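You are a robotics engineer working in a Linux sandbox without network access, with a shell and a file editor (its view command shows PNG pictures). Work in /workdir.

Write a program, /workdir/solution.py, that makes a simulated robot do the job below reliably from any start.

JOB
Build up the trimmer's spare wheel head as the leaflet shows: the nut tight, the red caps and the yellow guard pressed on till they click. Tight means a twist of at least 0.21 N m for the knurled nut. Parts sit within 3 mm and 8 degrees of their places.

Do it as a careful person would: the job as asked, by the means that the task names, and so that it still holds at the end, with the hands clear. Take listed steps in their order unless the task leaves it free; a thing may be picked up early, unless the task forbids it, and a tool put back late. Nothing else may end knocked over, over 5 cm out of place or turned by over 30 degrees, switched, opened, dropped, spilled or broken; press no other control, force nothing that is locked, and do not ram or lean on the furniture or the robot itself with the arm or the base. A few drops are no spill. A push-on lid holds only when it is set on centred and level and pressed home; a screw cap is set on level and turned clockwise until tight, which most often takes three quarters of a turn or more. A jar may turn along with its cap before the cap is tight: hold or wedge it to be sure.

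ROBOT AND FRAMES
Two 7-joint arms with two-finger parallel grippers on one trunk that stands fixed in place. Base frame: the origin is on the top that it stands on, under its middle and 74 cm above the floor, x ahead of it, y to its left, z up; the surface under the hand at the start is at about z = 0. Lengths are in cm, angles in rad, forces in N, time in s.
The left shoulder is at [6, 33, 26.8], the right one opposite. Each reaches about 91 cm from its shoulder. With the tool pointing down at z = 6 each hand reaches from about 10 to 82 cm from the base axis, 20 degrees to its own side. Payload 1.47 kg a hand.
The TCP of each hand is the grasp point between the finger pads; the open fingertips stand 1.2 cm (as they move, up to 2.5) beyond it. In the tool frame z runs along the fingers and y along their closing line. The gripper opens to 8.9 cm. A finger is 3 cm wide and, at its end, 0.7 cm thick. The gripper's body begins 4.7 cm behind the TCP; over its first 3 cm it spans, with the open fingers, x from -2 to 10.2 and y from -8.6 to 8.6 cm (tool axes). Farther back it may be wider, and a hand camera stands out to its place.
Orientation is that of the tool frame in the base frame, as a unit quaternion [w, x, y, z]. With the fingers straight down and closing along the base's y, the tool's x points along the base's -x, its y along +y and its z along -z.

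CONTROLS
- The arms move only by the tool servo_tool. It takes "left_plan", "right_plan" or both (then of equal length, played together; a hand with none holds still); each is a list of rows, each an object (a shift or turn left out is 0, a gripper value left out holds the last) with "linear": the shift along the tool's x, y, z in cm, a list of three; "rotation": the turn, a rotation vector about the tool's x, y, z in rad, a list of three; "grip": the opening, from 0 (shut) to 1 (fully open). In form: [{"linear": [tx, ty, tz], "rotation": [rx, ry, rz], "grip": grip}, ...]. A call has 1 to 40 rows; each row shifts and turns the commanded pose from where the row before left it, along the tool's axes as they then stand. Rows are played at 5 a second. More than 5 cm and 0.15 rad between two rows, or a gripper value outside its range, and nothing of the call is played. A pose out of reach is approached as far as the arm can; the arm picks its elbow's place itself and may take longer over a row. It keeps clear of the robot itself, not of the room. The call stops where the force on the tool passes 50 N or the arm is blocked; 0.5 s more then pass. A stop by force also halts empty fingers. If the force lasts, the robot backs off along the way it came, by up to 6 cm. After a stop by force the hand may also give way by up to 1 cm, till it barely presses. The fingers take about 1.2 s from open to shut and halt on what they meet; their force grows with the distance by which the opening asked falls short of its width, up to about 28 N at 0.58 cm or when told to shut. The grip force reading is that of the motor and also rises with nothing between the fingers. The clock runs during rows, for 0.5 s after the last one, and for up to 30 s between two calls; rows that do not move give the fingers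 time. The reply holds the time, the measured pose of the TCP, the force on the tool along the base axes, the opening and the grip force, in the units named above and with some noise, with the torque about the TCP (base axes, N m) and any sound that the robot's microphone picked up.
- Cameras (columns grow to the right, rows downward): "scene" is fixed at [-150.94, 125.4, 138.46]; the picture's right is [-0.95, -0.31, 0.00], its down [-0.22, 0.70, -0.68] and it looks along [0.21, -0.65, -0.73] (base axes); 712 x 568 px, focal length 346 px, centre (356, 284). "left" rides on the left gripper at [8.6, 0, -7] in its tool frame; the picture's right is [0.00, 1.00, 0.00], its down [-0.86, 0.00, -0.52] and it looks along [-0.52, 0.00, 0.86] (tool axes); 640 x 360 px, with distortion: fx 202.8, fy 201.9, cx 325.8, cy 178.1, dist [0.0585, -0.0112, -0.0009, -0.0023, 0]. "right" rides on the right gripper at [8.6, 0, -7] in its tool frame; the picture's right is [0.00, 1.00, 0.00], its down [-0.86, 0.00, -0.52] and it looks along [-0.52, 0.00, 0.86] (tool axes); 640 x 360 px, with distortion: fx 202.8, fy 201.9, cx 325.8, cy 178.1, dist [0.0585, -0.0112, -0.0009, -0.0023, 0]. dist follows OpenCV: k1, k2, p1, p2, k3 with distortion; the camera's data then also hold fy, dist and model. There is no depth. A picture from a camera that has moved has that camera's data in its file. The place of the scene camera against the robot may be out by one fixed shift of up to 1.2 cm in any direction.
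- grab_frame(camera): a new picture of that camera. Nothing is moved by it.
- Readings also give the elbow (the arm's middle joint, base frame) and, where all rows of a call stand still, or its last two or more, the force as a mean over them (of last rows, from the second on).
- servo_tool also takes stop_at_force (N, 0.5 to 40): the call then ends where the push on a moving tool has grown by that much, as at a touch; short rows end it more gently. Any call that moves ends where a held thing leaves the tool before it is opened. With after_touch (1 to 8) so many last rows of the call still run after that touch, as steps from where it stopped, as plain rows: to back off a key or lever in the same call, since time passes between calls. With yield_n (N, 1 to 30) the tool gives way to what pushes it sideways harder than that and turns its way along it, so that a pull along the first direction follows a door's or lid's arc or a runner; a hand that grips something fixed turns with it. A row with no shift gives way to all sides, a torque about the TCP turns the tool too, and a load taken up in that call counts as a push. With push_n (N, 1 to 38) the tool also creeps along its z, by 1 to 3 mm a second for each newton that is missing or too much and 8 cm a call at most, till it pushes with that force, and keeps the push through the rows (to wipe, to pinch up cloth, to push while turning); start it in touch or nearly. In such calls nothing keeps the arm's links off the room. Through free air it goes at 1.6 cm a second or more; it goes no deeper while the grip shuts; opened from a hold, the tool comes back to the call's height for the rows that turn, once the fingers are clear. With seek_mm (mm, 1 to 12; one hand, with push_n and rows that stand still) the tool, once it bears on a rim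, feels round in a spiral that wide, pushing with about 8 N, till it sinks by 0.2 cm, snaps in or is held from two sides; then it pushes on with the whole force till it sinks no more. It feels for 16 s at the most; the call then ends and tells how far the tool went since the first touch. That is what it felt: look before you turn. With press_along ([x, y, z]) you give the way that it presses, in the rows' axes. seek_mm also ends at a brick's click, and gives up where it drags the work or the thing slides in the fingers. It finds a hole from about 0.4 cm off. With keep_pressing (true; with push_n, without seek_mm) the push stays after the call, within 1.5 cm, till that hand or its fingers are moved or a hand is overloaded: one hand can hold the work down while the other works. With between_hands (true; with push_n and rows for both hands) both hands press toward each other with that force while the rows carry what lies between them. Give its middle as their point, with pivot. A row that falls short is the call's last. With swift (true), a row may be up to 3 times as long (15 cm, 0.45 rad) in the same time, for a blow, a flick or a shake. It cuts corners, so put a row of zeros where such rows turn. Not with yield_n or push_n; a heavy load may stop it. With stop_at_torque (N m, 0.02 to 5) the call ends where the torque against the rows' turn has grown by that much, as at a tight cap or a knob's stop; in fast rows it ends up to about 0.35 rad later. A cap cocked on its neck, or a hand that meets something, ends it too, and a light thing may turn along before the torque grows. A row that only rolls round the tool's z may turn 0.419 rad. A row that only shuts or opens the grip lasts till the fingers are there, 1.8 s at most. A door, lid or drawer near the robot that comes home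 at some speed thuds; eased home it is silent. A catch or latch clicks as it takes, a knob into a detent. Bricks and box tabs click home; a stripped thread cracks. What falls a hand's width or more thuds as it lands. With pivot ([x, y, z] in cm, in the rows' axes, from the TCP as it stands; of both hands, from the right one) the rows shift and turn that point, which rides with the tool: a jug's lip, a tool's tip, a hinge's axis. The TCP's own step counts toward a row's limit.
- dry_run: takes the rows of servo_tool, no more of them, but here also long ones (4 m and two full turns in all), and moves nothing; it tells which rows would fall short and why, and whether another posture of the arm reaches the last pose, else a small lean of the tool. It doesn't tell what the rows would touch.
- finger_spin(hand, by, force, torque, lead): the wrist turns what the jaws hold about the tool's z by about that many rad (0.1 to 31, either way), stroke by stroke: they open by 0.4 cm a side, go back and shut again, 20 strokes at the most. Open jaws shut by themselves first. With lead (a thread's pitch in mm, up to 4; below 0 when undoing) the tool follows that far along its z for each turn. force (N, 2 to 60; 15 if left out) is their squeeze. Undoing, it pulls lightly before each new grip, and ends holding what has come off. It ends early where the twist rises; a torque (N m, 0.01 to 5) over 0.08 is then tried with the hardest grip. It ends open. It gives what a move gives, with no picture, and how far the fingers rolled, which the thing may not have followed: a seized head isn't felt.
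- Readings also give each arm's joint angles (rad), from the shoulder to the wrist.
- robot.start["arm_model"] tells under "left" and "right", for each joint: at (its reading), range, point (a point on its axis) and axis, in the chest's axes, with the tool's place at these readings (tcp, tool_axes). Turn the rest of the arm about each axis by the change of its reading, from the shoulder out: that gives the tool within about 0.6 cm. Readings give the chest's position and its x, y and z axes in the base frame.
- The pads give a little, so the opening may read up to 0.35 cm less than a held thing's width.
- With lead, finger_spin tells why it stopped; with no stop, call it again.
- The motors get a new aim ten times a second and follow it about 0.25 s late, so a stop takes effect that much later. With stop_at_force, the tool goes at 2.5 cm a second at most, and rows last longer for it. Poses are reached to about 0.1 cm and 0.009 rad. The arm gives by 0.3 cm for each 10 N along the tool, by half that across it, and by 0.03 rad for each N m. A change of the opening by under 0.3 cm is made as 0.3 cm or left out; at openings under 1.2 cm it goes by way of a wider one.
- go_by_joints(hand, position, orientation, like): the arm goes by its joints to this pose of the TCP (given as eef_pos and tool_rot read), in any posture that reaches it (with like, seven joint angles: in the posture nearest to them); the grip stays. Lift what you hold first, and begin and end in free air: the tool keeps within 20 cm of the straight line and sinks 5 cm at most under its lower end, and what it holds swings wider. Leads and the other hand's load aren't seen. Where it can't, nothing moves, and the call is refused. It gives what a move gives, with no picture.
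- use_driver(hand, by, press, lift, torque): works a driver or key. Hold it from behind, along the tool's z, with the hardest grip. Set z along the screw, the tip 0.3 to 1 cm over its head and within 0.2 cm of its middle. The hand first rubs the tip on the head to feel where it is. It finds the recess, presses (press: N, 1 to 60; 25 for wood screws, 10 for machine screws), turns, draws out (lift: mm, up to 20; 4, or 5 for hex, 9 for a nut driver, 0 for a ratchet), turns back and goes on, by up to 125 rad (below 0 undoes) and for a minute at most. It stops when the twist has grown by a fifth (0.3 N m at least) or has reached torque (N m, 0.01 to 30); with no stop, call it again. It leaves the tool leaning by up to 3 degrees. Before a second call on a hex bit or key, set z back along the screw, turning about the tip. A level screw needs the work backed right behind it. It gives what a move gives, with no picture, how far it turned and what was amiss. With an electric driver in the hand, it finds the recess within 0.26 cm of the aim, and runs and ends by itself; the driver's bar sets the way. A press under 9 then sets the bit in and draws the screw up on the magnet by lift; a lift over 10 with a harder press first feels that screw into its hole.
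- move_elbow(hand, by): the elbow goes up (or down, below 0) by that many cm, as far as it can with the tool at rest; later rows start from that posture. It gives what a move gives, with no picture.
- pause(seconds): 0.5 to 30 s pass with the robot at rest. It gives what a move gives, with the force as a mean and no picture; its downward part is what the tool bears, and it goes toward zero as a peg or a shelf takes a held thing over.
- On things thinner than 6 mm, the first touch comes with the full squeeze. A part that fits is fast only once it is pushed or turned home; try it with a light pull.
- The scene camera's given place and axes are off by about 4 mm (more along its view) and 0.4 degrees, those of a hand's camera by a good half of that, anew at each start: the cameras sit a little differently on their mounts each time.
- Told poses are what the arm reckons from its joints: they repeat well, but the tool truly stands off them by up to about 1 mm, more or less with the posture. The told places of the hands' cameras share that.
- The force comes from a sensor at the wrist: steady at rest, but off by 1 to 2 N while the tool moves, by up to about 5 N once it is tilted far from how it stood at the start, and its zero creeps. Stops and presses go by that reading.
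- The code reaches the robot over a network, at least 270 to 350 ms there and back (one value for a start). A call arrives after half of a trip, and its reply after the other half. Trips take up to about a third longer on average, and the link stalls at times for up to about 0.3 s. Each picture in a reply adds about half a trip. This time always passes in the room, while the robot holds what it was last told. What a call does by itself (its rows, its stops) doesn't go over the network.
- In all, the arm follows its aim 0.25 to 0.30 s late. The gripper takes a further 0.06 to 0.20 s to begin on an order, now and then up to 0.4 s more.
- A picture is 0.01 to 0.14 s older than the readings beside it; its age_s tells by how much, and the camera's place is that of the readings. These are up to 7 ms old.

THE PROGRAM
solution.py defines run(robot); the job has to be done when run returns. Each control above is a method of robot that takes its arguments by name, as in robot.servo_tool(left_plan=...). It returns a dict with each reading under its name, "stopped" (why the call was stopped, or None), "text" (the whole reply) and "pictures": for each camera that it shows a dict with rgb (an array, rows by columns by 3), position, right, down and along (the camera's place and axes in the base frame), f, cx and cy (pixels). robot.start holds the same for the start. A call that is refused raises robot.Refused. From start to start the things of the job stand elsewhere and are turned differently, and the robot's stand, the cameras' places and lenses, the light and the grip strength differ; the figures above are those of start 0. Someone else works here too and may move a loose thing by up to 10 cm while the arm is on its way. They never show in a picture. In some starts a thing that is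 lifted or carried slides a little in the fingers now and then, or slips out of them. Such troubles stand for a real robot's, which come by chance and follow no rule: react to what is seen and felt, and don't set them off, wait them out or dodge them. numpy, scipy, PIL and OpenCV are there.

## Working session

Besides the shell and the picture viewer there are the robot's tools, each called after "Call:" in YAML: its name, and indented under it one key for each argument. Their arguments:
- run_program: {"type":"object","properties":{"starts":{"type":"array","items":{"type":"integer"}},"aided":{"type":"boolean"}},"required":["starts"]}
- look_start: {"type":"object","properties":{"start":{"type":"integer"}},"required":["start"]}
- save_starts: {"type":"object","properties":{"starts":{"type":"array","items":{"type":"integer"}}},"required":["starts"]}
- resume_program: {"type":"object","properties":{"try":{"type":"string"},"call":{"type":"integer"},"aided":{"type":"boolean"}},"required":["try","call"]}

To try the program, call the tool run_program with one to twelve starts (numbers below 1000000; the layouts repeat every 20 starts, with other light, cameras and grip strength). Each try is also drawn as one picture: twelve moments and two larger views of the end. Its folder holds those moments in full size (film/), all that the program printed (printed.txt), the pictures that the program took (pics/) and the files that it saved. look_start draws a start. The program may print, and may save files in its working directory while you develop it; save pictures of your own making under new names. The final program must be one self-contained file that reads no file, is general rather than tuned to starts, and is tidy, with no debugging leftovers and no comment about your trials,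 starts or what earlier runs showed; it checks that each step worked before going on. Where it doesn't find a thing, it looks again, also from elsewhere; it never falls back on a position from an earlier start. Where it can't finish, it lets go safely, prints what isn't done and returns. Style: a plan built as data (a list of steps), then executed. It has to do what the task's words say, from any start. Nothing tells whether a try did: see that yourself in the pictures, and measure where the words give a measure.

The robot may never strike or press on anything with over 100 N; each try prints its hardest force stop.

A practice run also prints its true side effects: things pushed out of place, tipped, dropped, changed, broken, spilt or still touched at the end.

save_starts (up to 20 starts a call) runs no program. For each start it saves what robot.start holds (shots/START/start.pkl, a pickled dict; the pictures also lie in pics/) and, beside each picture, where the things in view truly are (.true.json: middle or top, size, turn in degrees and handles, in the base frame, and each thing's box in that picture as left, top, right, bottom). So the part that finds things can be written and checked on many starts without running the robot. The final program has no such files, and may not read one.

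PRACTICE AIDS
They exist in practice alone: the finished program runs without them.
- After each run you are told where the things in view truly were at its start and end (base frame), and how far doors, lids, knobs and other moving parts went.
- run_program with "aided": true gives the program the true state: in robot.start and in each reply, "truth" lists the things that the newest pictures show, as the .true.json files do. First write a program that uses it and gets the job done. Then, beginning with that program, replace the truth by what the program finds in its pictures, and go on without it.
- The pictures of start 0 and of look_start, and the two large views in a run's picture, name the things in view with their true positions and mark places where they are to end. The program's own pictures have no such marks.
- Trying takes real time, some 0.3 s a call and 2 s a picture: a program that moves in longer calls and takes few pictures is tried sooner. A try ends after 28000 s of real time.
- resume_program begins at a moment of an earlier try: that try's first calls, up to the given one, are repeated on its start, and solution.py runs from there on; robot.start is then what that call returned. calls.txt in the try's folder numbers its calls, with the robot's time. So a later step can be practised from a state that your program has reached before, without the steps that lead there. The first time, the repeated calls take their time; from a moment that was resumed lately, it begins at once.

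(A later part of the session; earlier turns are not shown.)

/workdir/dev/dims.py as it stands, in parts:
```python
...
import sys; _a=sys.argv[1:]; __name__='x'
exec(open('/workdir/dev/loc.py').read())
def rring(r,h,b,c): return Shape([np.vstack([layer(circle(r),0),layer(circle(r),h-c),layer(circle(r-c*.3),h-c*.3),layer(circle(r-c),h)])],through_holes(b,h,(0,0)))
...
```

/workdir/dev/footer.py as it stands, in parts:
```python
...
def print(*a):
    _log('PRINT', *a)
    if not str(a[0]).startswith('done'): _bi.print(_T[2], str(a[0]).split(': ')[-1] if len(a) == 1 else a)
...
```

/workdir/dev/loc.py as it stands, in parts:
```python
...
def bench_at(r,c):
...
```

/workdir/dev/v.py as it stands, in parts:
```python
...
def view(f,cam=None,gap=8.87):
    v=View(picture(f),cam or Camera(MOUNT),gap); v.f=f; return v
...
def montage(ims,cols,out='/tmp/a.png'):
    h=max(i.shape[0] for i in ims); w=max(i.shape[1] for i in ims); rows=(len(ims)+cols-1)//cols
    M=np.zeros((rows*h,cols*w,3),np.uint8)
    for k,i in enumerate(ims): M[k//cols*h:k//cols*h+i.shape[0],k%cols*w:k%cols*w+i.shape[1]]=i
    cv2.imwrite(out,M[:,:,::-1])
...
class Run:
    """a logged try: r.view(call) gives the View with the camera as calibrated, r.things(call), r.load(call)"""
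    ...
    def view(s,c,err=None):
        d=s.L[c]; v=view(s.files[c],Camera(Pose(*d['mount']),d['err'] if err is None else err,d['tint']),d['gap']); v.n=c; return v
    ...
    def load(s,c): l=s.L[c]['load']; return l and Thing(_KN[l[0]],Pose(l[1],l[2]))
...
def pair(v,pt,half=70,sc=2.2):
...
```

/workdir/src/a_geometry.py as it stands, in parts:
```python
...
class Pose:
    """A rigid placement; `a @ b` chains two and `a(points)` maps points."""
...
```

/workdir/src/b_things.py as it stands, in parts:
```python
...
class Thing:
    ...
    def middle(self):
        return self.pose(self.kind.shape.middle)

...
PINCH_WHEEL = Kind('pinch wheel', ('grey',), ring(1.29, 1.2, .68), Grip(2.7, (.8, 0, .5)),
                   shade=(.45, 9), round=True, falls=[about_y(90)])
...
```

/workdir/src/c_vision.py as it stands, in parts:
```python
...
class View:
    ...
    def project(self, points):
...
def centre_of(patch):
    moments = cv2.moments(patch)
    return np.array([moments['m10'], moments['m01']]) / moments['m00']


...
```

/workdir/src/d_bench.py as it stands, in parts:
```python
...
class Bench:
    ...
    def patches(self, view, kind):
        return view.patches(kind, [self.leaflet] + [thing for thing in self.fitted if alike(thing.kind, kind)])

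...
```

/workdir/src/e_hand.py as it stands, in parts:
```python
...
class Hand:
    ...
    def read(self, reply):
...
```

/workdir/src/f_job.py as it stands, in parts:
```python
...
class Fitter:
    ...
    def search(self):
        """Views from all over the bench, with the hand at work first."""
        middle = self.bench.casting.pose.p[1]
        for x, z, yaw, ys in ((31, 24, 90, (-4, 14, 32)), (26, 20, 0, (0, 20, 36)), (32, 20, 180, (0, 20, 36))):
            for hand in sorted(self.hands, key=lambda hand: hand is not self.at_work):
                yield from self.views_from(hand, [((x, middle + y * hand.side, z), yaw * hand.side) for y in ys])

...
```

View /tmp/a.png

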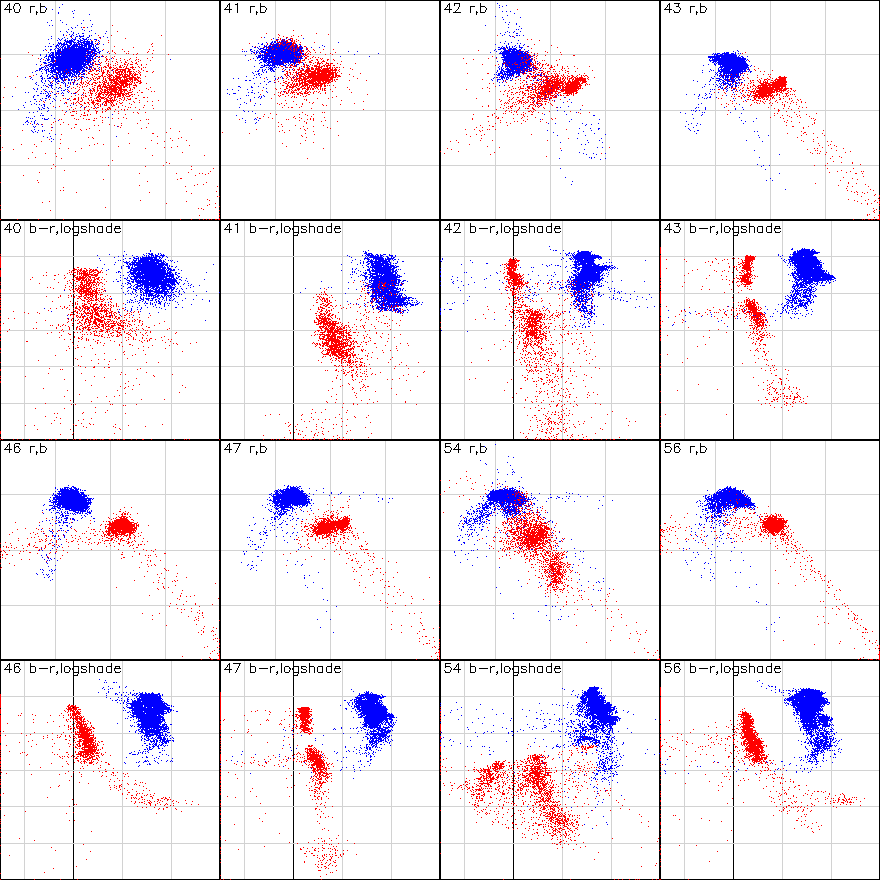

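```bash
cd /workdir; echo == 42; awk -F'[][ ]+' '$2>=86 && $2<=111' runs/014_start42/log.txt | grep -v "look$\|note"| sed 's/the force on the tool changed.*"\]/..]/; s/j7 [-0-9.]*//' | cut -c1-240 | tail -22; echo == 47; awk -F'[][ ]+' '$2>=176 && $2<=192' runs/014_start47/log.txt | grep -v "look$\|servo"| cut -c1-420; echo == 54;  awk -F'[][ ]+' '$2>=376 && $2<=405' runs/014_start54/log.txt | grep -v "look$\|note"| sed 's/j7 [-0-9.]*//' | cut -c1-300
```

```text
== 42
[ 97  158.6]    l servo 1  T([28.06  9.91 13.53] y118.9 l[ 0.5 -1.1]) F [-0.9, 0.4, 0.2] gap 8.87  
[ 98  158.6]      refit check_seat <flanged bush [27.863 10.039  4.438] y-0.2 t0.6 s1.00> d [ 0.009  0.005 -0.167] [-0.2  0.6  0. ] sup0.56 fill [0.57]
[ 98  158.6] < check_seat None cpu0.0 
[ 98  158.6] < do None cpu3.5 
[ 98  158.6] PRINT done: bush on the right spindle
[ 98  158.6] > do [dust shield over the bush]
[ 98  158.6] > inspect [left <dust shield [28.333 38.51   0.888] y-86.8 t1.5 s0.62>]
[100  162.2]    l servo 9  T([28.31 38.51  9.82] y-179.9 l[0. 0.]) F [-0.7, 0.5, 0.1] gap 8.87  
[103  166.0]    l servo 10  T([28.32 38.47  9.83] y-107.7 l[-0.3 -0. ]) F [-0.7, 0.4, 0.3] gap 8.87  
[104  166.0] < inspect [<dust shield [28.364 38.388  1.368] y-88.4 t6.1 s0.65> [v101 v104]] cpu3.1 
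[106  173.0]    l servo 10  T([28.88 36.2   9.53] y-179.0 l[-0.1 -3.4]) F [-0.6, 0.3, 0.3] gap 1.84  
[106  173.0] > close_on [left <dust shield [28.364 38.388  1.368] y-88.4 t6.1 s0.65> G(T([28.52 36.25  4.53] y-178.4 l[-0.1 -3.9]) gap1.9 sd10 c3.8) [v101 v104]]
[107  174.8]    l servo 1  T([28.78 36.27  7.57] y-178.4 l[ 0.2 -3.9]) F [-0.9, 0.3, 0.5] gap 1.84  
[108  177.3]    l servo 8 {'stop_at_force': 4} T([28.47 36.25  4.52] y-178.3 l[-0.2 -4.1]) F [-0.7, 0.1, 0.5] gap 1.84  
[109  177.3]      refit close_on <dust shield [28.451 38.397  1.355] y-89.0 t6.1 s0.65> d [ 0.087  0.009 -0.012] [ 0.  -0.  -0.5] sup0.43 fill [0.47]
[109  177.3]      refit close_on <dust shield [28.337 38.395  1.347] y-89.0 t6.2 s0.65> d [-0.027  0.007 -0.02 ] [-0.2 -0.1 -0.6] sup0.47 fill [0.74, 0.83, 0.49]
[110  179.5]    l servo 1  T([28.4  36.23  4.45] y-178.3 l[-0.3 -3.9]) F [-0.8, 0.1, 0.5] gap 0.29  
[111  180.9]    l servo 3  T([28.42 36.18  6.02] y-178.3 l[-0.3 -3.9]) F [-0.7, 0.2, -0.6] gap 0.29  
[111  180.9] < close_on None cpu0.1 
[111  180.9] > set_down [left]
[111  180.9] PRINT dust shield over the bushes, lip at the back: there is no place to set the dust shield down
[111  180.9] > empty_hand []
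== 47
[178  302.4]      refit check_seat <feed wheel [33.132  8.557  5.25 ] y0.2 t0.5 s1.00> d [ 0.021  0.02  -0.031] [0.3 0.2 0. ] sup0.71 fill [0.86]
[178  302.4] < check_seat None cpu0.0 
[178  302.4] < do None cpu4.2 
[178  302.4] PRINT done: feed wheel on the left bush
[178  302.4] > do [pinch wheel on the right ]
[178  302.4] > inspect [right <pinch wheel [ 28.643 -20.533   0.899] y-11.9 t0.2 s0.79>]
[184  309.9]    note cpu0.5 board[32.  35.4]t0s0.82 board[ 33.6 -24.5]t0s0.88 pinch[11.2 31.8]t90s0.44 guide[25.9 41.3]t0s0.86 nut[38.3 39.4]t90s0.35 cap[31.7 33.4]t0s0.82 guard[36.6 41.6]t0s0.74 cap[ 38.7 -19.7]t0s0.84 pinch[ 28.6 -20.5]t0s0.78 nut[ 38.  -26.1]t0s0.72
[184  309.9]    note cpu0.1 board[32.  35.4]t0s0.82 board[ 33.6 -24.5]t0s0.88 pinch[11.2 31.8]t90s0.44 guide[25.9 41.3]t0s0.86 nut[38.3 39.4]t90s0.35 cap[31.7 33.4]t0s0.82 guard[36.6 41.6]t0s0.74 cap[ 38.7 -19.7]t0s0.84 pinch[ 28.6 -20.5]t0s0.78 nut[ 38.  -26.1]t0s0.72
[184  309.9] PRINT pinch wheel on the right bush: no pinch wheel was where it had been seen
[184  309.9] > empty_hand []
[185  312.8] < empty_hand None cpu0.0 
[185  312.8] > inspect [left <pinch wheel [10.56  31.711  1.29 ] y5.1 t90.0 s0.44>]
[188  316.8]    dry ["left hand would fall short: row 5, 6, 7 (row 5: the arm would meet the robot's body; short by 2.4 cm and 0.087 rad; no clear posture reaches the last pose from here; it does with the tool turned by [-0.244, -0.052, 0.087] rad about the base axes)"]
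[189  316.8]    dry ["left hand would fall short: row 7, 8 (row 7: the arm would meet the robot's body; short by 0.4 cm and 0.017 rad; no clear posture reaches the last pose from here; it does with the tool turned by [0.227, 0.0, -0.14] rad about the base axes)"]
[189  316.8] < inspect [None []] cpu0.1 
[189  316.8] > inspect [right <pinch wheel [10.56  31.711  1.29 ] y5.1 t90.0 s0.44>]
[191  316.8]    dry ['right hand would fall short: row 12, 13, 14, 15 (row 12: the arm would meet the other arm; short by 4.3 cm and 0.122 rad; no clear posture reaches the last pose from here)']
[192  316.8]    dry ["right hand would fall short: row 12 (row 12: the arm would meet the robot's body; short by 0.3 cm and 0.0 rad; no clear posture reaches the last pose from here; it does with the tool turned by [-0.175, 0.14, 0.14] rad about the base axes)"]
[192  316.8] < inspect [None []] cpu2.9 
[192  316.8] > make_room [<pinch wheel [10.56  31.711  1.29 ] y5.1 t90.0 s0.44>]
[192  316.8] PRINT pinch wheel on the right bush: the pinch wheel can't be got at
[192  316.8] > empty_hand []
== 54
[376  591.6]    l servo 4  T([37.37 18.03 13.62] y107.6 l[-0.2 -0.1]) F [-0.2, 0.1, -0.2] gap 8.9  
[376  591.6] < empty_hand None cpu0.0 
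[376  591.6] > inspect [left <dust shield [34.598 21.144  1.46 ] y95.3 t11.5 s0.68>]
[378  593.2]    l servo 2  T([34.6  21.32 10.31] y108.0 l[0.  0.2]) F [-0.1, 0.0, 0.6] gap 8.9  
[381  597.0]    l servo 10  T([34.59 21.36 10.44] y-179.5 l[-0.1 -0.2]) F [-0.4, -0.2, 0.4] gap 8.9  
[382  597.0] < inspect [<dust shield [34.484 21.061  1.47 ] y-84.2 t6.4 s0.52> [v379 v382]] cpu2.4 
[384  606.0]    l servo 25  T([34.47 19.76  9.88] y5.2 l[-6.3 -1.3]) F [-0.2, -0.4, 0.5] gap 1.92  
[384  606.0] > close_on [left <dust shield [34.484 21.061  1.47 ] y-84.2 t6.4 s0.52> G(T([34.61 19.29  4.86] y5.8 l[-6.3 -0.8]) gap1.9 sdNone c4.7) [v379 v382]]
[385  607.1]    l servo 1  T([34.53 19.65  7.75] y5.9 l[-6.6 -0.5]) F [-0.3, -0.6, 0.1] gap 1.92  
[386  609.5]    l servo 8 {'stop_at_force': 4} T([34.64 19.36  4.97] y5.9 l[-6.  -0.8]) F [0.3, -0.4, 0.7] gap 1.92  
[387  609.5]      refit close_on <dust shield [34.498 21.135  1.479] y-83.1 t6.4 s0.52> d [0.014 0.074 0.009] [ 0.  -0.   1.1] sup0.21 fill [0.57]
[387  609.5] PRINT dust shield over the bushes, lip at the back: the dust shield was not between the fingers
[387  609.5] > empty_hand []
[388  611.8]    l servo 4  T([34.48 19.76  8.98] y5.9 l[-6.1 -0.8]) F [0.2, -0.4, 0.6] gap 1.92  
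[388  611.8] < empty_hand None cpu0.0 
[388  611.8] > inspect [left <dust shield [34.484 21.061  1.47 ] y-84.2 t6.4 s0.52>]
[390  614.2]    l servo 2  T([34.47 21.15 10.39] y0.1 l[-0.  -0.2]) F [0.2, -0.1, 0.1] gap 8.83  
[393  617.9]    l servo 10  T([34.49 21.13 10.35] y72.0 l[ 0.1 -0.1]) F [-0.2, -0.3, 0.3] gap 8.83  
[394  617.9] PRINT dust shield over the bushes, lip at the back: no dust shield was where it had been seen
[394  617.9] > empty_hand []
[395  621.8]    l servo 4  T([34.41 21.14 13.57] y71.9 l[ 0.1 -0.1]) F [0.2, -0.5, 0.4] gap 8.83  
[395  621.8] < empty_hand None cpu0.0 
[395  621.8] > inspect [left <dust shield [60.591 14.245 -0.01 ] y-88.2 t1.5 s0.36>]
[397  624.4]    l servo 4  T([34.42 21.15 28.02] y71.9 l[ 0.1 -0.1]) F [0.0, -0.1, 0.3] gap 8.83  
[398  627.3]    l servo 10  T([34.49 21.2  27.97] y140.5 l[ 0.  -0.1]) F [0.0, -0.6, 0.3] gap 8.83  
[399  629.5]    l servo 6  T([60.57 14.27 28.12] y143.8 l[0.1 0.1]) F [-0.2, -0.1, -0.1] gap 8.83  
[400  631.0]    l servo 5  T([60.58 14.24 21.82] y144.3 l[-0.2  0.4]) F [-0.3, -1.0, 2.5] gap 8.83  ['stops so far: 1, the hardest at 50 N', 'stopped in row 4 (left hand): the force on the tool passed its limit at 50 N (the readings are from after the stop); the commanded pose is now the measured on
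[400  631.0] PRINT dust shield over the bushes, lip at the back: the left hand was stopped on its way
[400  631.0] > empty_hand []
[401  632.1]    l servo 1  T([60.57 14.24 21.83] y144.3 l[-0.2  0.3]) F [-0.2, -1.3, 1.7] gap 8.83  ['stops so far: 1, the hardest at 50 N']
[401  632.1] < empty_hand None cpu0.0 
[401  632.1] > inspect [left <dust shield [60.591 14.245 -0.01 ] y-88.2 t1.5 s0.36>]
[403  633.8]    l servo 2  T([60.55 14.24 27.97] y144.3 l[0.  0.4]) F [0.0, -0.1, 0.2] gap 8.83  ['stops so far: 1, the hardest at 50 N']
[404  635.4]    l servo 5  T([60.63 14.26 21.79] y144.0 l[-0.6  0.8]) F [0.3, -0.7, 2.5] gap 8.83  ['stops so far: 2, the hardest at 50 N', 'stopped in row 4 (left hand): the force on the tool passed its limit at 50 N (the readings are from after the stop); the commanded pose is now the measured one
[404  635.4] PRINT dust shield over the bushes, lip at the back: the left hand was stopped on its way
[404  635.4] PRINT stopped: the step failed too often
[404  635.4] PRINT not done: dust shield over the bushes, lip at the back; feed wheel on the left bush; pinch wheel on the right bush; red cap pressed on the left spindle; red cap pressed on the right spindle; edge guide on stud and dowel, point to the wheels; knurled nut tight on the stud; yellow g
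[404  635.4] > empty_hand []
[405  636.4]    l servo 1  T([60.62 14.26 21.79] y144.0 l[-0.5  0.8]) F [0.2, -1.1, 1.9] gap 8.83  ['stops so far: 2, the hardest at 50 N']
[405  636.4] < empty_hand None cpu0.0 
```

```bash
cd /workdir; cat > dev/holds.py <<'E'
# holds.py run : check_hold results against what the seek found
import re,sys,glob
for f in sorted(glob.glob(f'/workdir/runs/{int(sys.argv[1]):03d}_start*/log.txt')):
    out=[]
    for l in open(f):
        m=re.search(r'refit check_hold <([a-z ]+) \[.*> d \[(.*?)\] \[(.*?)\] sup([\d.]+)',l)
        if m and m[1]!='head casting':
            d=[float(x) for x in m[2].split()]; a=[float(x) for x in m[3].split()]; n=m[1].split()[0 if 'wheel' in m[1] else -1]
            out.append(f'\n  {l[1:4]} {n:6s} d{d[0]:+.2f},{d[1]:+.2f},{d[2]:+.2f} a{a[1]:+.1f} s{m[4]}')
        elif m and float(m[4])<.45: out.append(f' CAST{m[4]}')
        m=re.search(r'since the first touch: \[(.*?)\]',l)
        if m: out.append(f' seek[{m[1]}]'+('' if 'it sank' in l else ' '+l.split('hand): ')[-1][:60]))
        m=re.search(r"\{'push_n': (\d+)\}.*snap",l)
        if m: out.append(f' snap{m[1]}')
        m=re.search(r'refit check_seat .*> d \[(.*?)\] .*sup([\d.]+) fill \[(.*)\]',l)
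        if m: out.append(f' seat dz{float(m[1].split()[2]):+.2f} s{m[2]} f{m[3]}')
        if 'PRINT' in l and 'done' not in l: out.append(' !'+l.split(': ')[-1].strip()[:40])
    print(f.split('/')[-2],''.join(out)[:2500])
E
python dev/holds.py 14 | cut -c1-150; cat > /tmp/t.py <<'E'
__name__='x'
exec(open('/workdir/dev/loc.py').read())
r=Run(14,47); cs=[c for c in r.calls if c>178][:2]; B=bench_at(r,cs[0]); vs=[r.view(c) for c in cs]
exp=Thing(PINCH_WHEEL,Pose((28.6,-20.5,.9)))
for v in vs: print([(centre_of(p).round(),cv2.contourArea(p)) for p in B.patches(v,PINCH_WHEEL)], v.project(exp.middle[None]))
montage(pair(vs[0],exp.middle,50,3)+pair(vs[1],exp.middle,50,3),4)
E
python /tmp/t.py
```

```text
014_start40 
   86 bush   d+0.01,-0.05,+0.01 a-1.5 s0.73 seek[-0.02, 0.04, -2.56] seat dz-0.08 s0.56 f0.55
  112 bush   d-0.10,+0.01,-0.00 a-1.4 s0.85 seek[0.03, -0.09, -0.04] seat dz-0.05 s0.72 f0.57
  143 shield d-0.19,-0.07,-0.00 a+0.1 s0.66 seat dz+0.16 s0.61 f0.69
  170 feed   d+0.06,+0.04,+0.02 a-2.1 s0.58 seek[-0.04, -0.08, -1.14] seat dz+0.01 s0.77 f0.88
  194 pinch  d+0.00,+0.02,+0.00 a+1.2 s0.68 seat dz-0.05 s0.74 f0.8
  217 cap    d-0.02,-0.00,+0.01 a+0.3 s0.62 snap30
  251 cap    d-0.13,-0.04,-0.01 a-0.2 s0.67 snap20
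  281 guide  d-0.09,+0.03,+0.04 a+4.2 s0.63 seek[-0.29, 0.01, -2.75] seat dz-0.01 s0.80 f0.81
  310 nut    d-0.01,+0.00,-0.01 a-0.1 s0.90 seat dz+0.03 s0.75 f0.79
  340 guard  d-0.03,-0.07,+0.06 a-0.2 s0.68 snap30
014_start41 
   85 bush   d-0.07,+0.04,+0.00 a-1.5 s0.62 seat dz-0.07 s0.60 f0.49
  112 bush   d-0.02,+0.02,-0.00 a-0.1 s0.51 seat dz+0.03 s0.44 f0.6 !no dust shield was where it had been see !no dust shield was where it had been se
014_start42 
   61 bush   d-0.01,+0.01,+0.00 a-1.4 s0.75 seat dz-0.23 s0.70 f0.6
   91 bush   d-0.09,+0.03,-0.01 a+0.9 s0.34 seek[0.1, -0.03, -0.04] seat dz-0.17 s0.56 f0.57 !there is no place to set the dust shield !there is no pl
014_start43 
   66 bush   d-0.13,+0.06,-0.01 a+0.0 s0.51 seek[-0.07, 0.04, -0.05] seat dz+0.06 s0.58 f0.63
  117 bush   d-0.04,+0.03,-0.00 a-2.3 s0.43 seat dz-0.01 s0.44 f0.5
  144 shield d-0.01,+0.09,-0.03 a+0.5 s0.63 seat dz+0.04 s0.43 f0.77
  192 feed   d+0.02,-0.01,-0.01 a+0.6 s0.52 seat dz-0.05 s0.71 f0.87
  218 pinch  d-0.02,+0.04,-0.01 a+1.0 s0.52 seat dz-0.03 s0.61 f0.8 !the spindle cap was not between the fing
  280 cap    d-0.10,+0.01,-0.00 a-0.4 s0.47 seek[0.03, -0.13, -0.11]
  337 cap    d+0.05,+0.02,+0.00 a-0.0 s0.58 seek[-0.09, 0.07, 0.03] snap20
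  388 guide  d+0.04,+0.11,-0.01 a+0.2 s0.60 seat dz-0.09 s0.72 f0.82
  416 nut    d+0.03,+0.04,+0.01 a+0.9 s0.70 seat dz+0.08 s0.51 f0.81
  452 guard  d-0.06,+0.04,-0.03 a+2.2 s0.60 seek[0.01, -0.04, -0.63] snap30
014_start46 
   59 bush   d-0.07,+0.03,-0.00 a-1.0 s0.80 seat dz-0.24 s0.78 f0.71
  127 bush   d-0.03,+0.04,+0.01 a-1.4 s0.69 seat dz-0.07 s0.70 f0.6
  151 shield d-0.05,+0.03,+0.02 a+0.4 s0.67 seat dz+0.14 s0.58 f0.74
  179 feed   d+0.12,+0.02,-0.00 a+2.3 s0.65 seat dz+0.05 s0.74 f0.83
  202 pinch  d+0.05,+0.09,+0.01 a-3.6 s0.56 seat dz+0.04 s0.74 f0.83
  228 cap    d-0.01,-0.01,+0.01 a+0.3 s0.53 snap30
  262 cap    d+0.01,+0.02,+0.00 a+0.2 s0.61 snap20
  312 guide  d+0.01,+0.02,-0.01 a+0.2 s0.74 seat dz-0.11 s0.74 f0.8
  360 nut    d+0.05,-0.01,+0.01 a-0.1 s0.75 seat dz+0.06 s0.59 f0.82 !the finger guard was not between the fin
  399 guard  d-0.17,-0.05,-0.00 a-0.1 s0.60 seek[-0.02, 0.15, 0.03] snap30
014_start47 
   86 bush   d-0.03,+0.03,+0.00 a-1.5 s0.75 seek[-0.06, 0.01, -0.03] seat dz+0.06 s0.65 f0.55
  112 bush   d+0.02,+0.04,+0.02 a-1.4 s0.79 seat dz-0.01 s0.71 f0.58
  141 shield d-0.06,+0.01,+0.01 a+0.6 s0.68 seek[0.02, 0.05, -1.53] seat dz+0.15 s0.63 f0.73
  172 feed   d-0.07,-0.05,+0.01 a-2.4 s0.59 seat dz-0.03 s0.71 f0.86 !no pinch wheel was where it had been see !the pinch wheel can't be got at !the p
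014_start54 
   84 bush   d+0.02,+0.05,+0.01 a-1.1 s0.64 seat dz-0.02 s0.55 f0.47
  112 bush   d-0.09,+0.02,-0.01 a-0.5 s0.83 seek[-0.03, -0.02, -1.2] seat dz-0.08 s0.72 f0.57 !the fingers did not close on the dust sh !no dust shiel
014_start56 
   61 bush   d-0.10,+0.03,-0.01 a-1.0 s0.85 seat dz-0.12 s0.69 f0.59
  110 bush   d-0.02,+0.03,-0.00 a+0.1 s0.34 seek[0.04, 0.06, -0.05] seat dz-0.23 s0.35 f0.58
  136 shield d-0.05,+0.05,+0.02 a+0.4 s0.61 seat dz+0.14 s0.48 f0.74
  161 feed   d+0.08,+0.02,+0.02 a-0.9 s0.58 seat dz-0.10 s0.83 f0.85
  185 pinch  d-0.07,+0.01,-0.00 a+1.3 s0.71 seat dz-0.03 s0.72 f0.79
  208 cap    d-0.13,+0.03,-0.01 a-0.3 s0.71 snap20
  260 cap    d-0.13,+0.04,-0.02 a+1.1 s0.52 snap30
  312 guide  d-0.02,-0.04,-0.01 a+0.4 s0.59 seat dz+0.01 s0.65 f0.84
  340 nut    d-0.01,+0.05,-0.02 a-0.2 s0.80 seat dz-0.02 s0.71 f0.83
  367 guard  d-0.01,-0.04,-0.00 a+0.0 s0.52 snap30
[(array([611., 129.]), 5858.0), (array([325., 171.]), 834.5), (array([ 12., 169.]), 605.5)] [[325.758 169.895]]
[(array([390., 302.]), 1627.0), (array([469., 198.]), 364.0), (array([506., 207.]), 45.0), (array([ 76., 200.]), 38.5)] [[324.513 171.411]]
```

View /tmp/a.png

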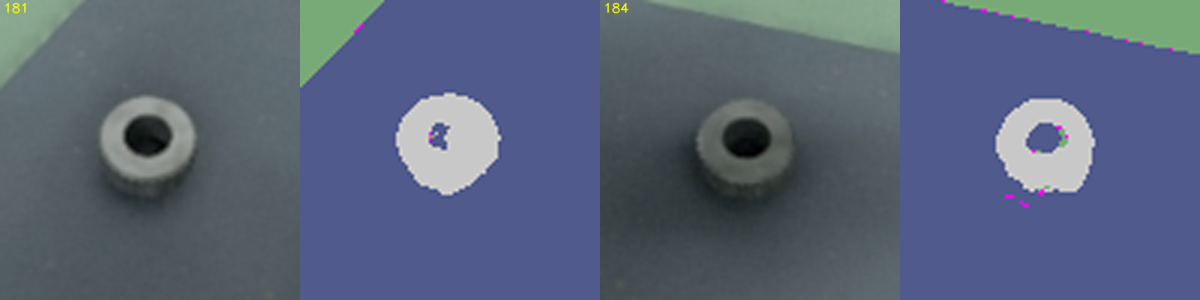

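```bash
cd /workdir; awk -F'[][ ]+' '$2>=283 && $2<=294' runs/014_start43/log.txt | grep  "seek\|push\|heard" | cut -c90-520; grep -h "heard" runs/014*/log.txt | grep -o "heard[^']*" | sort | uniq -c; awk -F'[][ ]+' '$2>=232 && $2<=246' runs/014_start43/log.txt | grep  "inspect\|refit\|close_on \[" | cut -c1-250;  awk -F'[][ ]+' '$2>=372 && $2<=392' runs/014_start46/log.txt | grep  "inspect\|refit\|close_on \[" | cut -c1-250; cat > dev/moved.py <<'E'
# moved.py run : jumps in the truth of things that are not in a hand
import sys,glob,pickle,numpy as np
for d in sorted(glob.glob(f'/workdir/runs/{int(sys.argv[1]):03d}_start*')):
    T,L=pickle.load(open(d+'/dev.pkl','rb')); last={}; out=[]
    for c,t,h,p,q,g,tr in T:
        for n,ce,y,ti in tr:
            ce=np.array(ce); olds=last.setdefault(n,[])
            k=[i for i,o in enumerate(olds) if np.linalg.norm(o-ce)<.25]
            if not k and ce[2]<3.3 and olds and not (p is not None and np.linalg.norm(np.array(p)[:2]-ce[:2])<2.6 and p[2]<7):
                out.append(f'{c}:{n}{ce}t{ti} (nearest old {min(np.linalg.norm(o-ce) for o in olds):.1f})')
            if not k: olds.append(ce)
    print(d[-7:],'; '.join(out))
E
python dev/moved.py 14
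```

```text
.8 -0.6]) F [1.0, 1.3, 0.9] gap 1.66 j7 1.236 ['the right tool went since the first touch: [0.03, -0.13, -0.11]', 'heard: snap', 'stopped in row 3 (right hand): it sank and bears again, or is held from two sides; the commanded pose is now the measured one', ('M', [-0.16, 0.11, 0.04])]
     12 heard: snap
[234  374.4] < inspect [<spindle cap [23.669 34.666  0.906] y-1.1 t0.3 s0.76> [v229 v234]] cpu1.7 
[236  380.5] > close_on [left <spindle cap [23.669 34.666  0.906] y-1.1 t0.3 s0.76> G(T([24.09 34.76  3.93] y-166.1 l[-0.2 -9.9]) gap3.3 sd10 c3.9) [v229 v234]]
[239  384.1]      refit close_on <spindle cap [23.66  34.666  0.907] y-1.1 t0.3 s0.76> d [-0.009 -0.     0.001] [-0. -0.  0.] sup0.03 fill [0.0]
[240  386.3] > inspect [right <spindle cap [ 24.193 -30.342   0.9  ] y-0.3 t0.0 s0.78>]
[376  785.7] < inspect [<finger guard [34.931 39.641  2.56 ] y-64.4 t72.9 s0.57> [v373 v376]] cpu4.6 
[378  796.3] > close_on [left <finger guard [34.931 39.641  2.56 ] y-64.4 t72.9 s0.57> G(T([34.34 41.1   3.92] y-65.7 l[0. 0.]) gap7.3 sd-72 c1.1) [v373 v376]]
[381  799.9]      refit close_on <finger guard [34.996 39.503  2.584] y-64.3 t72.9 s0.57> d [ 0.065 -0.138  0.024] [-0.   0.   0.1] sup0.11 fill [0.94]
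[382  802.2] > inspect [left <finger guard [34.931 39.641  2.56 ] y-64.4 t72.9 s0.57>]
[388  808.2] < inspect [<finger guard [34.407 41.103  0.961] y114.2 t0.5 s0.77> [v385 v388]] cpu4.0 
[390  816.1] > close_on [left <finger guard [34.407 41.103  0.961] y114.2 t0.5 s0.77> G(T([33.81 42.35  5.65] y-65.8 l[0.4 0.2]) gap7.2 sdNone c1.1) [v385 v388]]
start40 1:spindle cap[28.5 38.7  1.7]t0 (nearest old 54.0); 10:flanged bush[16.1 21.7  1. ]t0 (nearest old 52.2)
start41 10:flanged bush[24.6 30.7  1.9]t0 (nearest old 69.7); 19:spindle cap[ 27.5 -37.2   1.7]t0 (nearest old 59.5)
start42 1:flanged bush[ 26.3 -11.    1.9]t0 (nearest old 42.9); 1:spindle cap[24.5 45.5  1.7]t0 (nearest old 68.6)
start43 10:spindle cap[23.8 34.7  1.7]t0 (nearest old 65.0); 19:flanged bush[ 20.3 -33.4   1.9]t0 (nearest old 44.0)
start46 1:spindle cap[27.3 40.3  1.7]t0 (nearest old 60.0); 10:flanged bush[18.  34.4  0.8]t101 (nearest old 55.0)
start47 1:flanged bush[ 33.6 -18.9   1.9]t0 (nearest old 46.8); 1:spindle cap[31.7 33.5  1.7]t0 (nearest old 53.7)
start54 1:spindle cap[28.1 25.9  1.7]t0 (nearest old 58.3); 10:flanged bush[21.3 27.9  1.9]t0 (nearest old 66.9)
start56 1:flanged bush[ 29.8 -26.2   1.9]t0 (nearest old 40.6); 13:spindle cap[ 23.1 -20.3   1.7]t0 (nearest old 51.3)
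```

```bash
cd /workdir && ls . src dev runs && wc -l src/*.py && cat build.sh && cat src/a_geometry.py src/b_things.py
```

```text
.:
build.sh
dev
log.txt
pics
runs
shots
solution.py
src
src_v1
start0

dev:
bundle.py
cam.py
casting_param.py
dims.py
ed.py
fake.py
footer.py
holds.py
kin.py
lib0.py
lib1.py
lib2.py
loc.py
moved.py
odd.pkl
show.py
t1.py
t2.py
t3.py
v.py

runs:
002_start1
003_start0
004_start0
005_start0
006_start0
007_start0
008_start0
008_start1
008_start2
008_start3
008_start4
008_start5
008_start6
008_start7
008_start8
008_start9
009_start10
009_start11
009_start12
009_start13
009_start14
009_start15
009_start16
009_start17
009_start18
009_start19
010_start0
011_start21
011_start22
011_start23
011_start25
011_start26
011_start33
012_start0
012_start3
012_start7
013_start0
013_start3
013_start7
014_start40
014_start41
014_start42
014_start43
014_start46
014_start47
014_start54
014_start56

src:
a_geometry.py
b_things.py
c_vision.py
d_bench.py
e_hand.py
f_job.py
  221 src/a_geometry.py
  107 src/b_things.py
  320 src/c_vision.py
  197 src/d_bench.py
  193 src/e_hand.py
  491 src/f_job.py
 1529 total
#!/bin/bash
cd /workdir; cat src/[a-z]_*.py > solution.py
if [ "$1" != final ]; then cat dev/footer.py >> solution.py; fi
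python -c "import ast;ast.parse(open('/workdir/solution.py').read())" && wc -l solution.py
"""Builds up the trimmer's spare wheel head, following its leaflet.

Lengths are in cm, angles in degrees, forces in N. Every thing has its own frame,
with the origin in the middle of its underside and, once assembled, the casting's axes.
"""
from dataclasses import dataclass, field
from functools import lru_cache
from itertools import chain, islice, product
from typing import Callable

import cv2
import numpy as np
from scipy.spatial import ConvexHull
from scipy.spatial.transform import Rotation


# ---------------------------------------------------------------- geometry

UP = np.array([0., 0., 1.])
POINTING_DOWN = np.diag([-1., 1., -1.])


def turn(vector):
    """Rotation matrix of a rotation vector in rad."""
    return cv2.Rodrigues(np.asarray(vector, float))[0]


def turn_vector(matrix):
    return Rotation.from_matrix(matrix).as_rotvec()


def about_z(angle):
    return turn([0, 0, np.radians(angle)])


def about_x(angle):
    return turn([np.radians(angle), 0, 0])


def about_y(angle):
    return turn([0, np.radians(angle), 0])


def wrap(angle):
    return (angle + 180) % 360 - 180


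def heading(vector):
    return np.degrees(np.arctan2(vector[1], vector[0]))


def length(vector):
    return np.linalg.norm(vector, axis=-1)


def unit(vector):
    return vector / (length(vector)[..., None] + 1e-9)


def lean_and_yaw(matrix):
    """Splits a rotation into a turn about z followed by a lean (a level rotation vector)."""
    axis = np.cross(UP, matrix[:, 2])
    size = length(axis)
    lean = np.arctan2(size, matrix[2, 2]) * (axis / size if size > 1e-9 else np.array([1., 0, 0]))
    return lean, heading((turn(-lean) @ matrix)[:, 0])


class Pose:
    """A rigid placement; `a @ b` chains two and `a(points)` maps points."""

    def __init__(self, p=(0, 0, 0), R=np.eye(3)):
        self.p, self.R = np.array(p, float), np.array(R, float)

    def __call__(self, points):
        return np.asarray(points, float) @ self.R.T + self.p

    def __matmul__(self, other):
        return Pose(self(other.p), self.R @ other.R)

    def inverse(self):
        return Pose(-self.p @ self.R, self.R.T)

    def nudged(self, twist):
        """Shifted by twist[:3] and turned by twist[3:] about its own origin, in the outer axes."""
        return Pose(self.p + twist[:3], turn(twist[3:6]) @ self.R)

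    def shifted(self, shift):
        return Pose(self.p + shift, self.R)

    def raised(self, height):
        return self.shifted(height * UP)

    def near(self, other, distance, angle):
        return length(self.p - other.p) < distance and np.degrees(length(turn_vector(self.R.T @ other.R))) < angle

    @property
    def yaw(self):
        return lean_and_yaw(self.R)[1]

    @property
    def tilt(self):
        return np.degrees(np.arccos(np.clip(self.R[2, 2], -1, 1)))


def level(x, y, z, yaw=0.):
    return Pose((x, y, z), about_z(yaw))


def tool_pose(p, yaw, pitch=0.):
    """The tool pointing down. At yaw 0 the camera is on the -x side; pitch lowers that side."""
    return Pose(p, about_z(yaw) @ about_y(-pitch) @ POINTING_DOWN)


def circle(radius, x=0., y=0., sides=32):
    angles = np.arange(sides) * 2 * np.pi / sides
    return np.c_[x + radius * np.cos(angles), y + radius * np.sin(angles)]


def rectangle(x0, x1, y0, y1, corner=0.):
    if not corner:
        return np.array([(x0, y0), (x1, y0), (x1, y1), (x0, y1)], float)
    inner = rectangle(x0 + corner, x1 - corner, y0 + corner, y1 - corner)
    points = np.vstack([circle(corner, x, y, 24) for x, y in inner])
    return points[ConvexHull(points).vertices]


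def layer(outline, z):
    return np.c_[outline, np.full(len(outline), z)]


def prism(outline, z0, z1):
    return np.vstack([layer(outline, z0), layer(outline, z1)])


def box(x0, x1, y0, y1, z0, z1):
    return prism(rectangle(x0, x1, y0, y1), z0, z1)


def cushion(half_x, half_y, corner, z0, z1, fillet):
    """A block with rounded corners and a rounded top edge."""
    def outline(inset):
        return rectangle(inset - half_x, half_x - inset, inset - half_y, half_y - inset, corner - inset)
    arc = np.radians([0, 22.5, 45, 67.5, 90])
    return np.vstack([layer(outline(0), z0)] + [
        layer(outline(fillet * (1 - np.cos(a))), z1 - fillet * (1 - np.sin(a))) for a in arc])


class Shape:
    """A union of convex solids, each given by its corners, with the rims of holes drawn on it."""

    def __init__(self, solids, rims=(), spacing=.2):
        self.solids = solids
        self.corners = np.vstack(solids)
        self.middle = (self.corners.min(0) + self.corners.max(0)) / 2
        self.radius = length(self.corners - self.middle).max()
        self.planes, edges = [], []
        for corners in solids:
            hull = ConvexHull(corners)
            normals = hull.equations[:, :3]
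            self.planes.append(np.unique(hull.equations.round(5) + 0., axis=0))
            for face, neighbours in enumerate(hull.neighbors):
                for k, other in enumerate(neighbours):
                    if face < other and normals[face] @ normals[other] < .9999:
                        ends = corners[np.delete(hull.simplices[face], k)]
                        edges.append((*ends, normals[face], normals[other]))
        for rim, normal in rims:
            edges += [(a, b, normal, normal) for a, b in zip(rim, np.roll(rim, 1, axis=0))]
        samples = []
        for a, b, first, second in edges:
            count = int(np.ceil(length(b - a) / spacing))
            samples += [(a + (b - a) * (i + .5) / count, (b - a) / count, first, second) for i in range(count)]
        self.points, self.steps, self.first, self.second = np.array(samples).transpose(1, 0, 2)
        bend = (self.first * self.second).sum(1)
        self.drawn = (bend < .7) | (bend > .9999)

    def edges(self, eye):
        """Indices of the edge points that can be seen from eye."""
        rays = eye - self.points
        first, second = (rays * self.first).sum(1) > 0, (rays * self.second).sum(1) > 0
        index = np.flatnonzero((first != second) | (first & self.drawn))
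        return index[~self.hides(eye, self.points[index], -.02)]

    def hides(self, eye, points, margin=0.):
        """Tells for each point whether this shape, grown by margin, stands between it and eye."""
        hidden = np.zeros(len(points), bool)
        for planes in self.planes:
            start = planes[:, :3] @ eye + planes[:, 3] - margin
            rate = (points - eye) @ planes[:, :3].T
            cross = -start / np.where(np.abs(rate) < 1e-9, 1e-9, rate)
            enter = np.where(rate <= -1e-9, cross, 0).max(1, initial=0)
            leave = np.where(rate > -1e-9, cross, 1).min(1, initial=1)
            hidden |= enter < leave
        return hidden

    def contains(self, points):
        """Tells whether any of the points lies inside this shape."""
        for corners, planes in zip(self.solids, self.planes):
            near = points[((points > corners.min(0)) & (points < corners.max(0))).all(1)]
            if len(near) and (near @ planes[:, :3].T + planes[:, 3]).max(1).min() < 0:
                return True
        return False


def collides(shape, pose, things):
    """Tells whether a shape so placed cuts into one of the things."""
    corners = pose(shape.corners)
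    low, high = corners.min(0), corners.max(0)
    for thing in things:
        if (thing.corners.min(0) < high).all() and (thing.corners.max(0) > low).all():
            other, relative = thing.kind.shape, pose.inverse() @ thing.pose
            if shape.contains(relative(other.points)) or other.contains(relative.inverse()(shape.points)):
                return True
    return False


def holes(radius, z, *centres, facing=1):
    return [(layer(circle(radius, x, y, 24), z), facing * UP) for x, y in centres]


def through_holes(radius, height, *centres):
    return holes(radius, height, *centres) + holes(radius, 0, *centres, facing=-1)


# ---------------------------------------------------------------- the things of the job

DECK = 4.6
LEFT_SPINDLE, RIGHT_SPINDLE, STUD, DOWEL = (0., 1.455), (0., -2.), (-5.81, -.57), (-3.81, -.57)
GUARD_PINS = [(4.47, 1.87), (4.47, -1.87)]

# Middle and spread of each colour, as the logarithms of red and of blue over green, less the bench's.
COLOURS = {
    'bench': ((0, 0), (.05, .05)), 'green': ((-.33, -.42), (.15, .17)), 'slate': ((.115, .27), (.035, .04)),
    'grey': ((.215, .19), (.04, .05)), 'red': ((1.1, .16), (.25, .12)), 'blue': ((-.25, .8), (.13, .2)),
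    'yellow': ((.38, -.65), (.09, .3)), 'tan': ((.41, -.11), (.05, .06))}


@dataclass
class Grip:
    """Where an upright part is taken: the point between the fingertips, and the tool's yaw on the part."""
    width: float
    tips: tuple
    yaw: float = 0.


@dataclass(eq=False)
class Kind:
    name: str
    colours: tuple
    shape: Shape
    grip: Grip = None
    count: int = 1
    shade: tuple = (0, 9)                           # the range of its brightness, with the bench's as 1
    round: bool = False
    falls: list = field(default_factory=list)       # the other ways it can come to rest, as rotations


@dataclass(eq=False)
class Thing:
    kind: Kind
    pose: Pose
    score: float = 1.

    @property
    def middle(self):
        return self.pose(self.kind.shape.middle)

    @property
    def corners(self):
        return self.pose(self.kind.shape.corners)

    @property
    def foot(self):
        return self.corners[:, 2].min()

    @property
    def top(self):
        return self.corners[:, 2].max()

    @property
    def fallen(self):
        return self.pose.tilt > 30


def post(radius, centre, z0, z1):
    return prism(circle(radius, *centre, sides=16), z0, z1)


def ring(radius, height, bore):
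    return Shape([prism(circle(radius), 0, height)], through_holes(bore, height, (0, 0)))


def chamfered(radius, z0, z1, chamfer):
    return np.vstack([prism(circle(radius), z0, z1 - chamfer), layer(circle(radius - chamfer), z1)])


CASTING = Kind('head casting', ('green',), Shape(
    [cushion(9.17, 7.78, 1.43, 0, 1.77, .43), cushion(7.8, 4.6, 1.27, 1.77, DECK, .28),
     post(.39, LEFT_SPINDLE, DECK, 7.27), post(.39, RIGHT_SPINDLE, DECK, 7.27), post(.29, STUD, DECK, 7.27),
     post(.2, DOWEL, DECK, 5.77), *[post(.24, pin, DECK, 5.52) for pin in GUARD_PINS]],
    holes(.56, 1.8, *rectangle(-7.21, 7.21, -6.32, 6.32)), spacing=.3))
LEAFLET = Kind('leaflet', ('grey',), Shape([box(0, .1, -21, 21, 0, 29.7) @ about_y(-27)], spacing=.8))
BOARD = Kind('board', ('slate',), Shape([box(-11, 11, -11, 11, 0, .9)], spacing=.6), count=2)
BLOCK = Kind('rest block', ('tan',), Shape([box(-1.2, 1.2, -2.2, 2.2, 0, .7)]))

BUSH = Kind('flanged bush', ('yellow',), Shape(
    [chamfered(.95, 0, .42, .06), chamfered(.64, .42, 2, .06)], through_holes(.4, 2, (0, 0))),
    Grip(1.3, (0, 0, .75)), count=2, round=True, falls=[about_y(100), about_y(180)])
SHIELD = Kind('dust shield', ('grey',), Shape(
    [prism(rectangle(-2.25, 2.25, -4.02, 4.02, .55), 0, .18), box(2, 2.27, -2.75, 2.75, .18, 1.92)],
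    through_holes(.73, .18, (-.75, 1.73), (-.75, -1.73))), Grip(.27, (2.135, 0, .7), 90), shade=(0, .8))
FEED_WHEEL = Kind('feed wheel', ('grey',), ring(1.91, 1.2, .68), Grip(3.85, (.8, 0, .5)),
                  shade=(.45, 9), round=True, falls=[about_y(90)])
PINCH_WHEEL = Kind('pinch wheel', ('grey',), ring(1.29, 1.2, .68), Grip(2.7, (.8, 0, .5)),
                   shade=(.45, 9), round=True, falls=[about_y(90)])
CAP = Kind('spindle cap', ('red',), Shape(
    [np.vstack([prism(circle(.85), 0, 1.27), layer(circle(.47), 1.6)])], holes(.4, 0, (0, 0), facing=-1)),
    Grip(1.7, (0, 0, .45)), count=2, round=True, falls=[about_y(90), about_y(180)])
GUIDE = Kind('edge guide', ('blue',), Shape(
    [prism(np.vstack([rectangle(-2.55, 1.52, -1.3, 1.3), [(2.55, .42), (2.55, -.42)]]), 0, 1.6)],
    through_holes(.31, 1.6, (.85, 0), (-1.15, 0))), Grip(2.6, (-.5, 0, .4)), falls=[about_x(90)])
NUT = Kind('knurled nut', ('yellow', 'tan'), Shape(
    [chamfered(1.38, .65, 1.6, .075), prism(circle(.7), 0, .65)], through_holes(.3, 1.6, (0, 0)) + holes(1.28, 1.6, (0, 0))),
    Grip(2.8, (0, 0, .5)), round=True, falls=[about_y(90), about_y(180)])
GUARD = Kind('finger guard', ('yellow',), Shape(
    [box(-2.3, 2.3, -2.8, 2.8, 4.1, 4.25), box(1.95, 2.3, -2.8, 2.8, 0, 4.1), box(.37, 2.3, -2.8, 2.8, 0, 1.22)],
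    through_holes(.26, 1.22, (1.4, 1.87), (1.4, -1.87))), Grip(5.6, (1.4, 0, 2.5)),
    falls=[about_y(90), about_y(-56), about_y(180), about_x(90), about_x(-90)])
PARTS = [BUSH, SHIELD, FEED_WHEEL, PINCH_WHEEL, CAP, GUIDE, NUT, GUARD]
```

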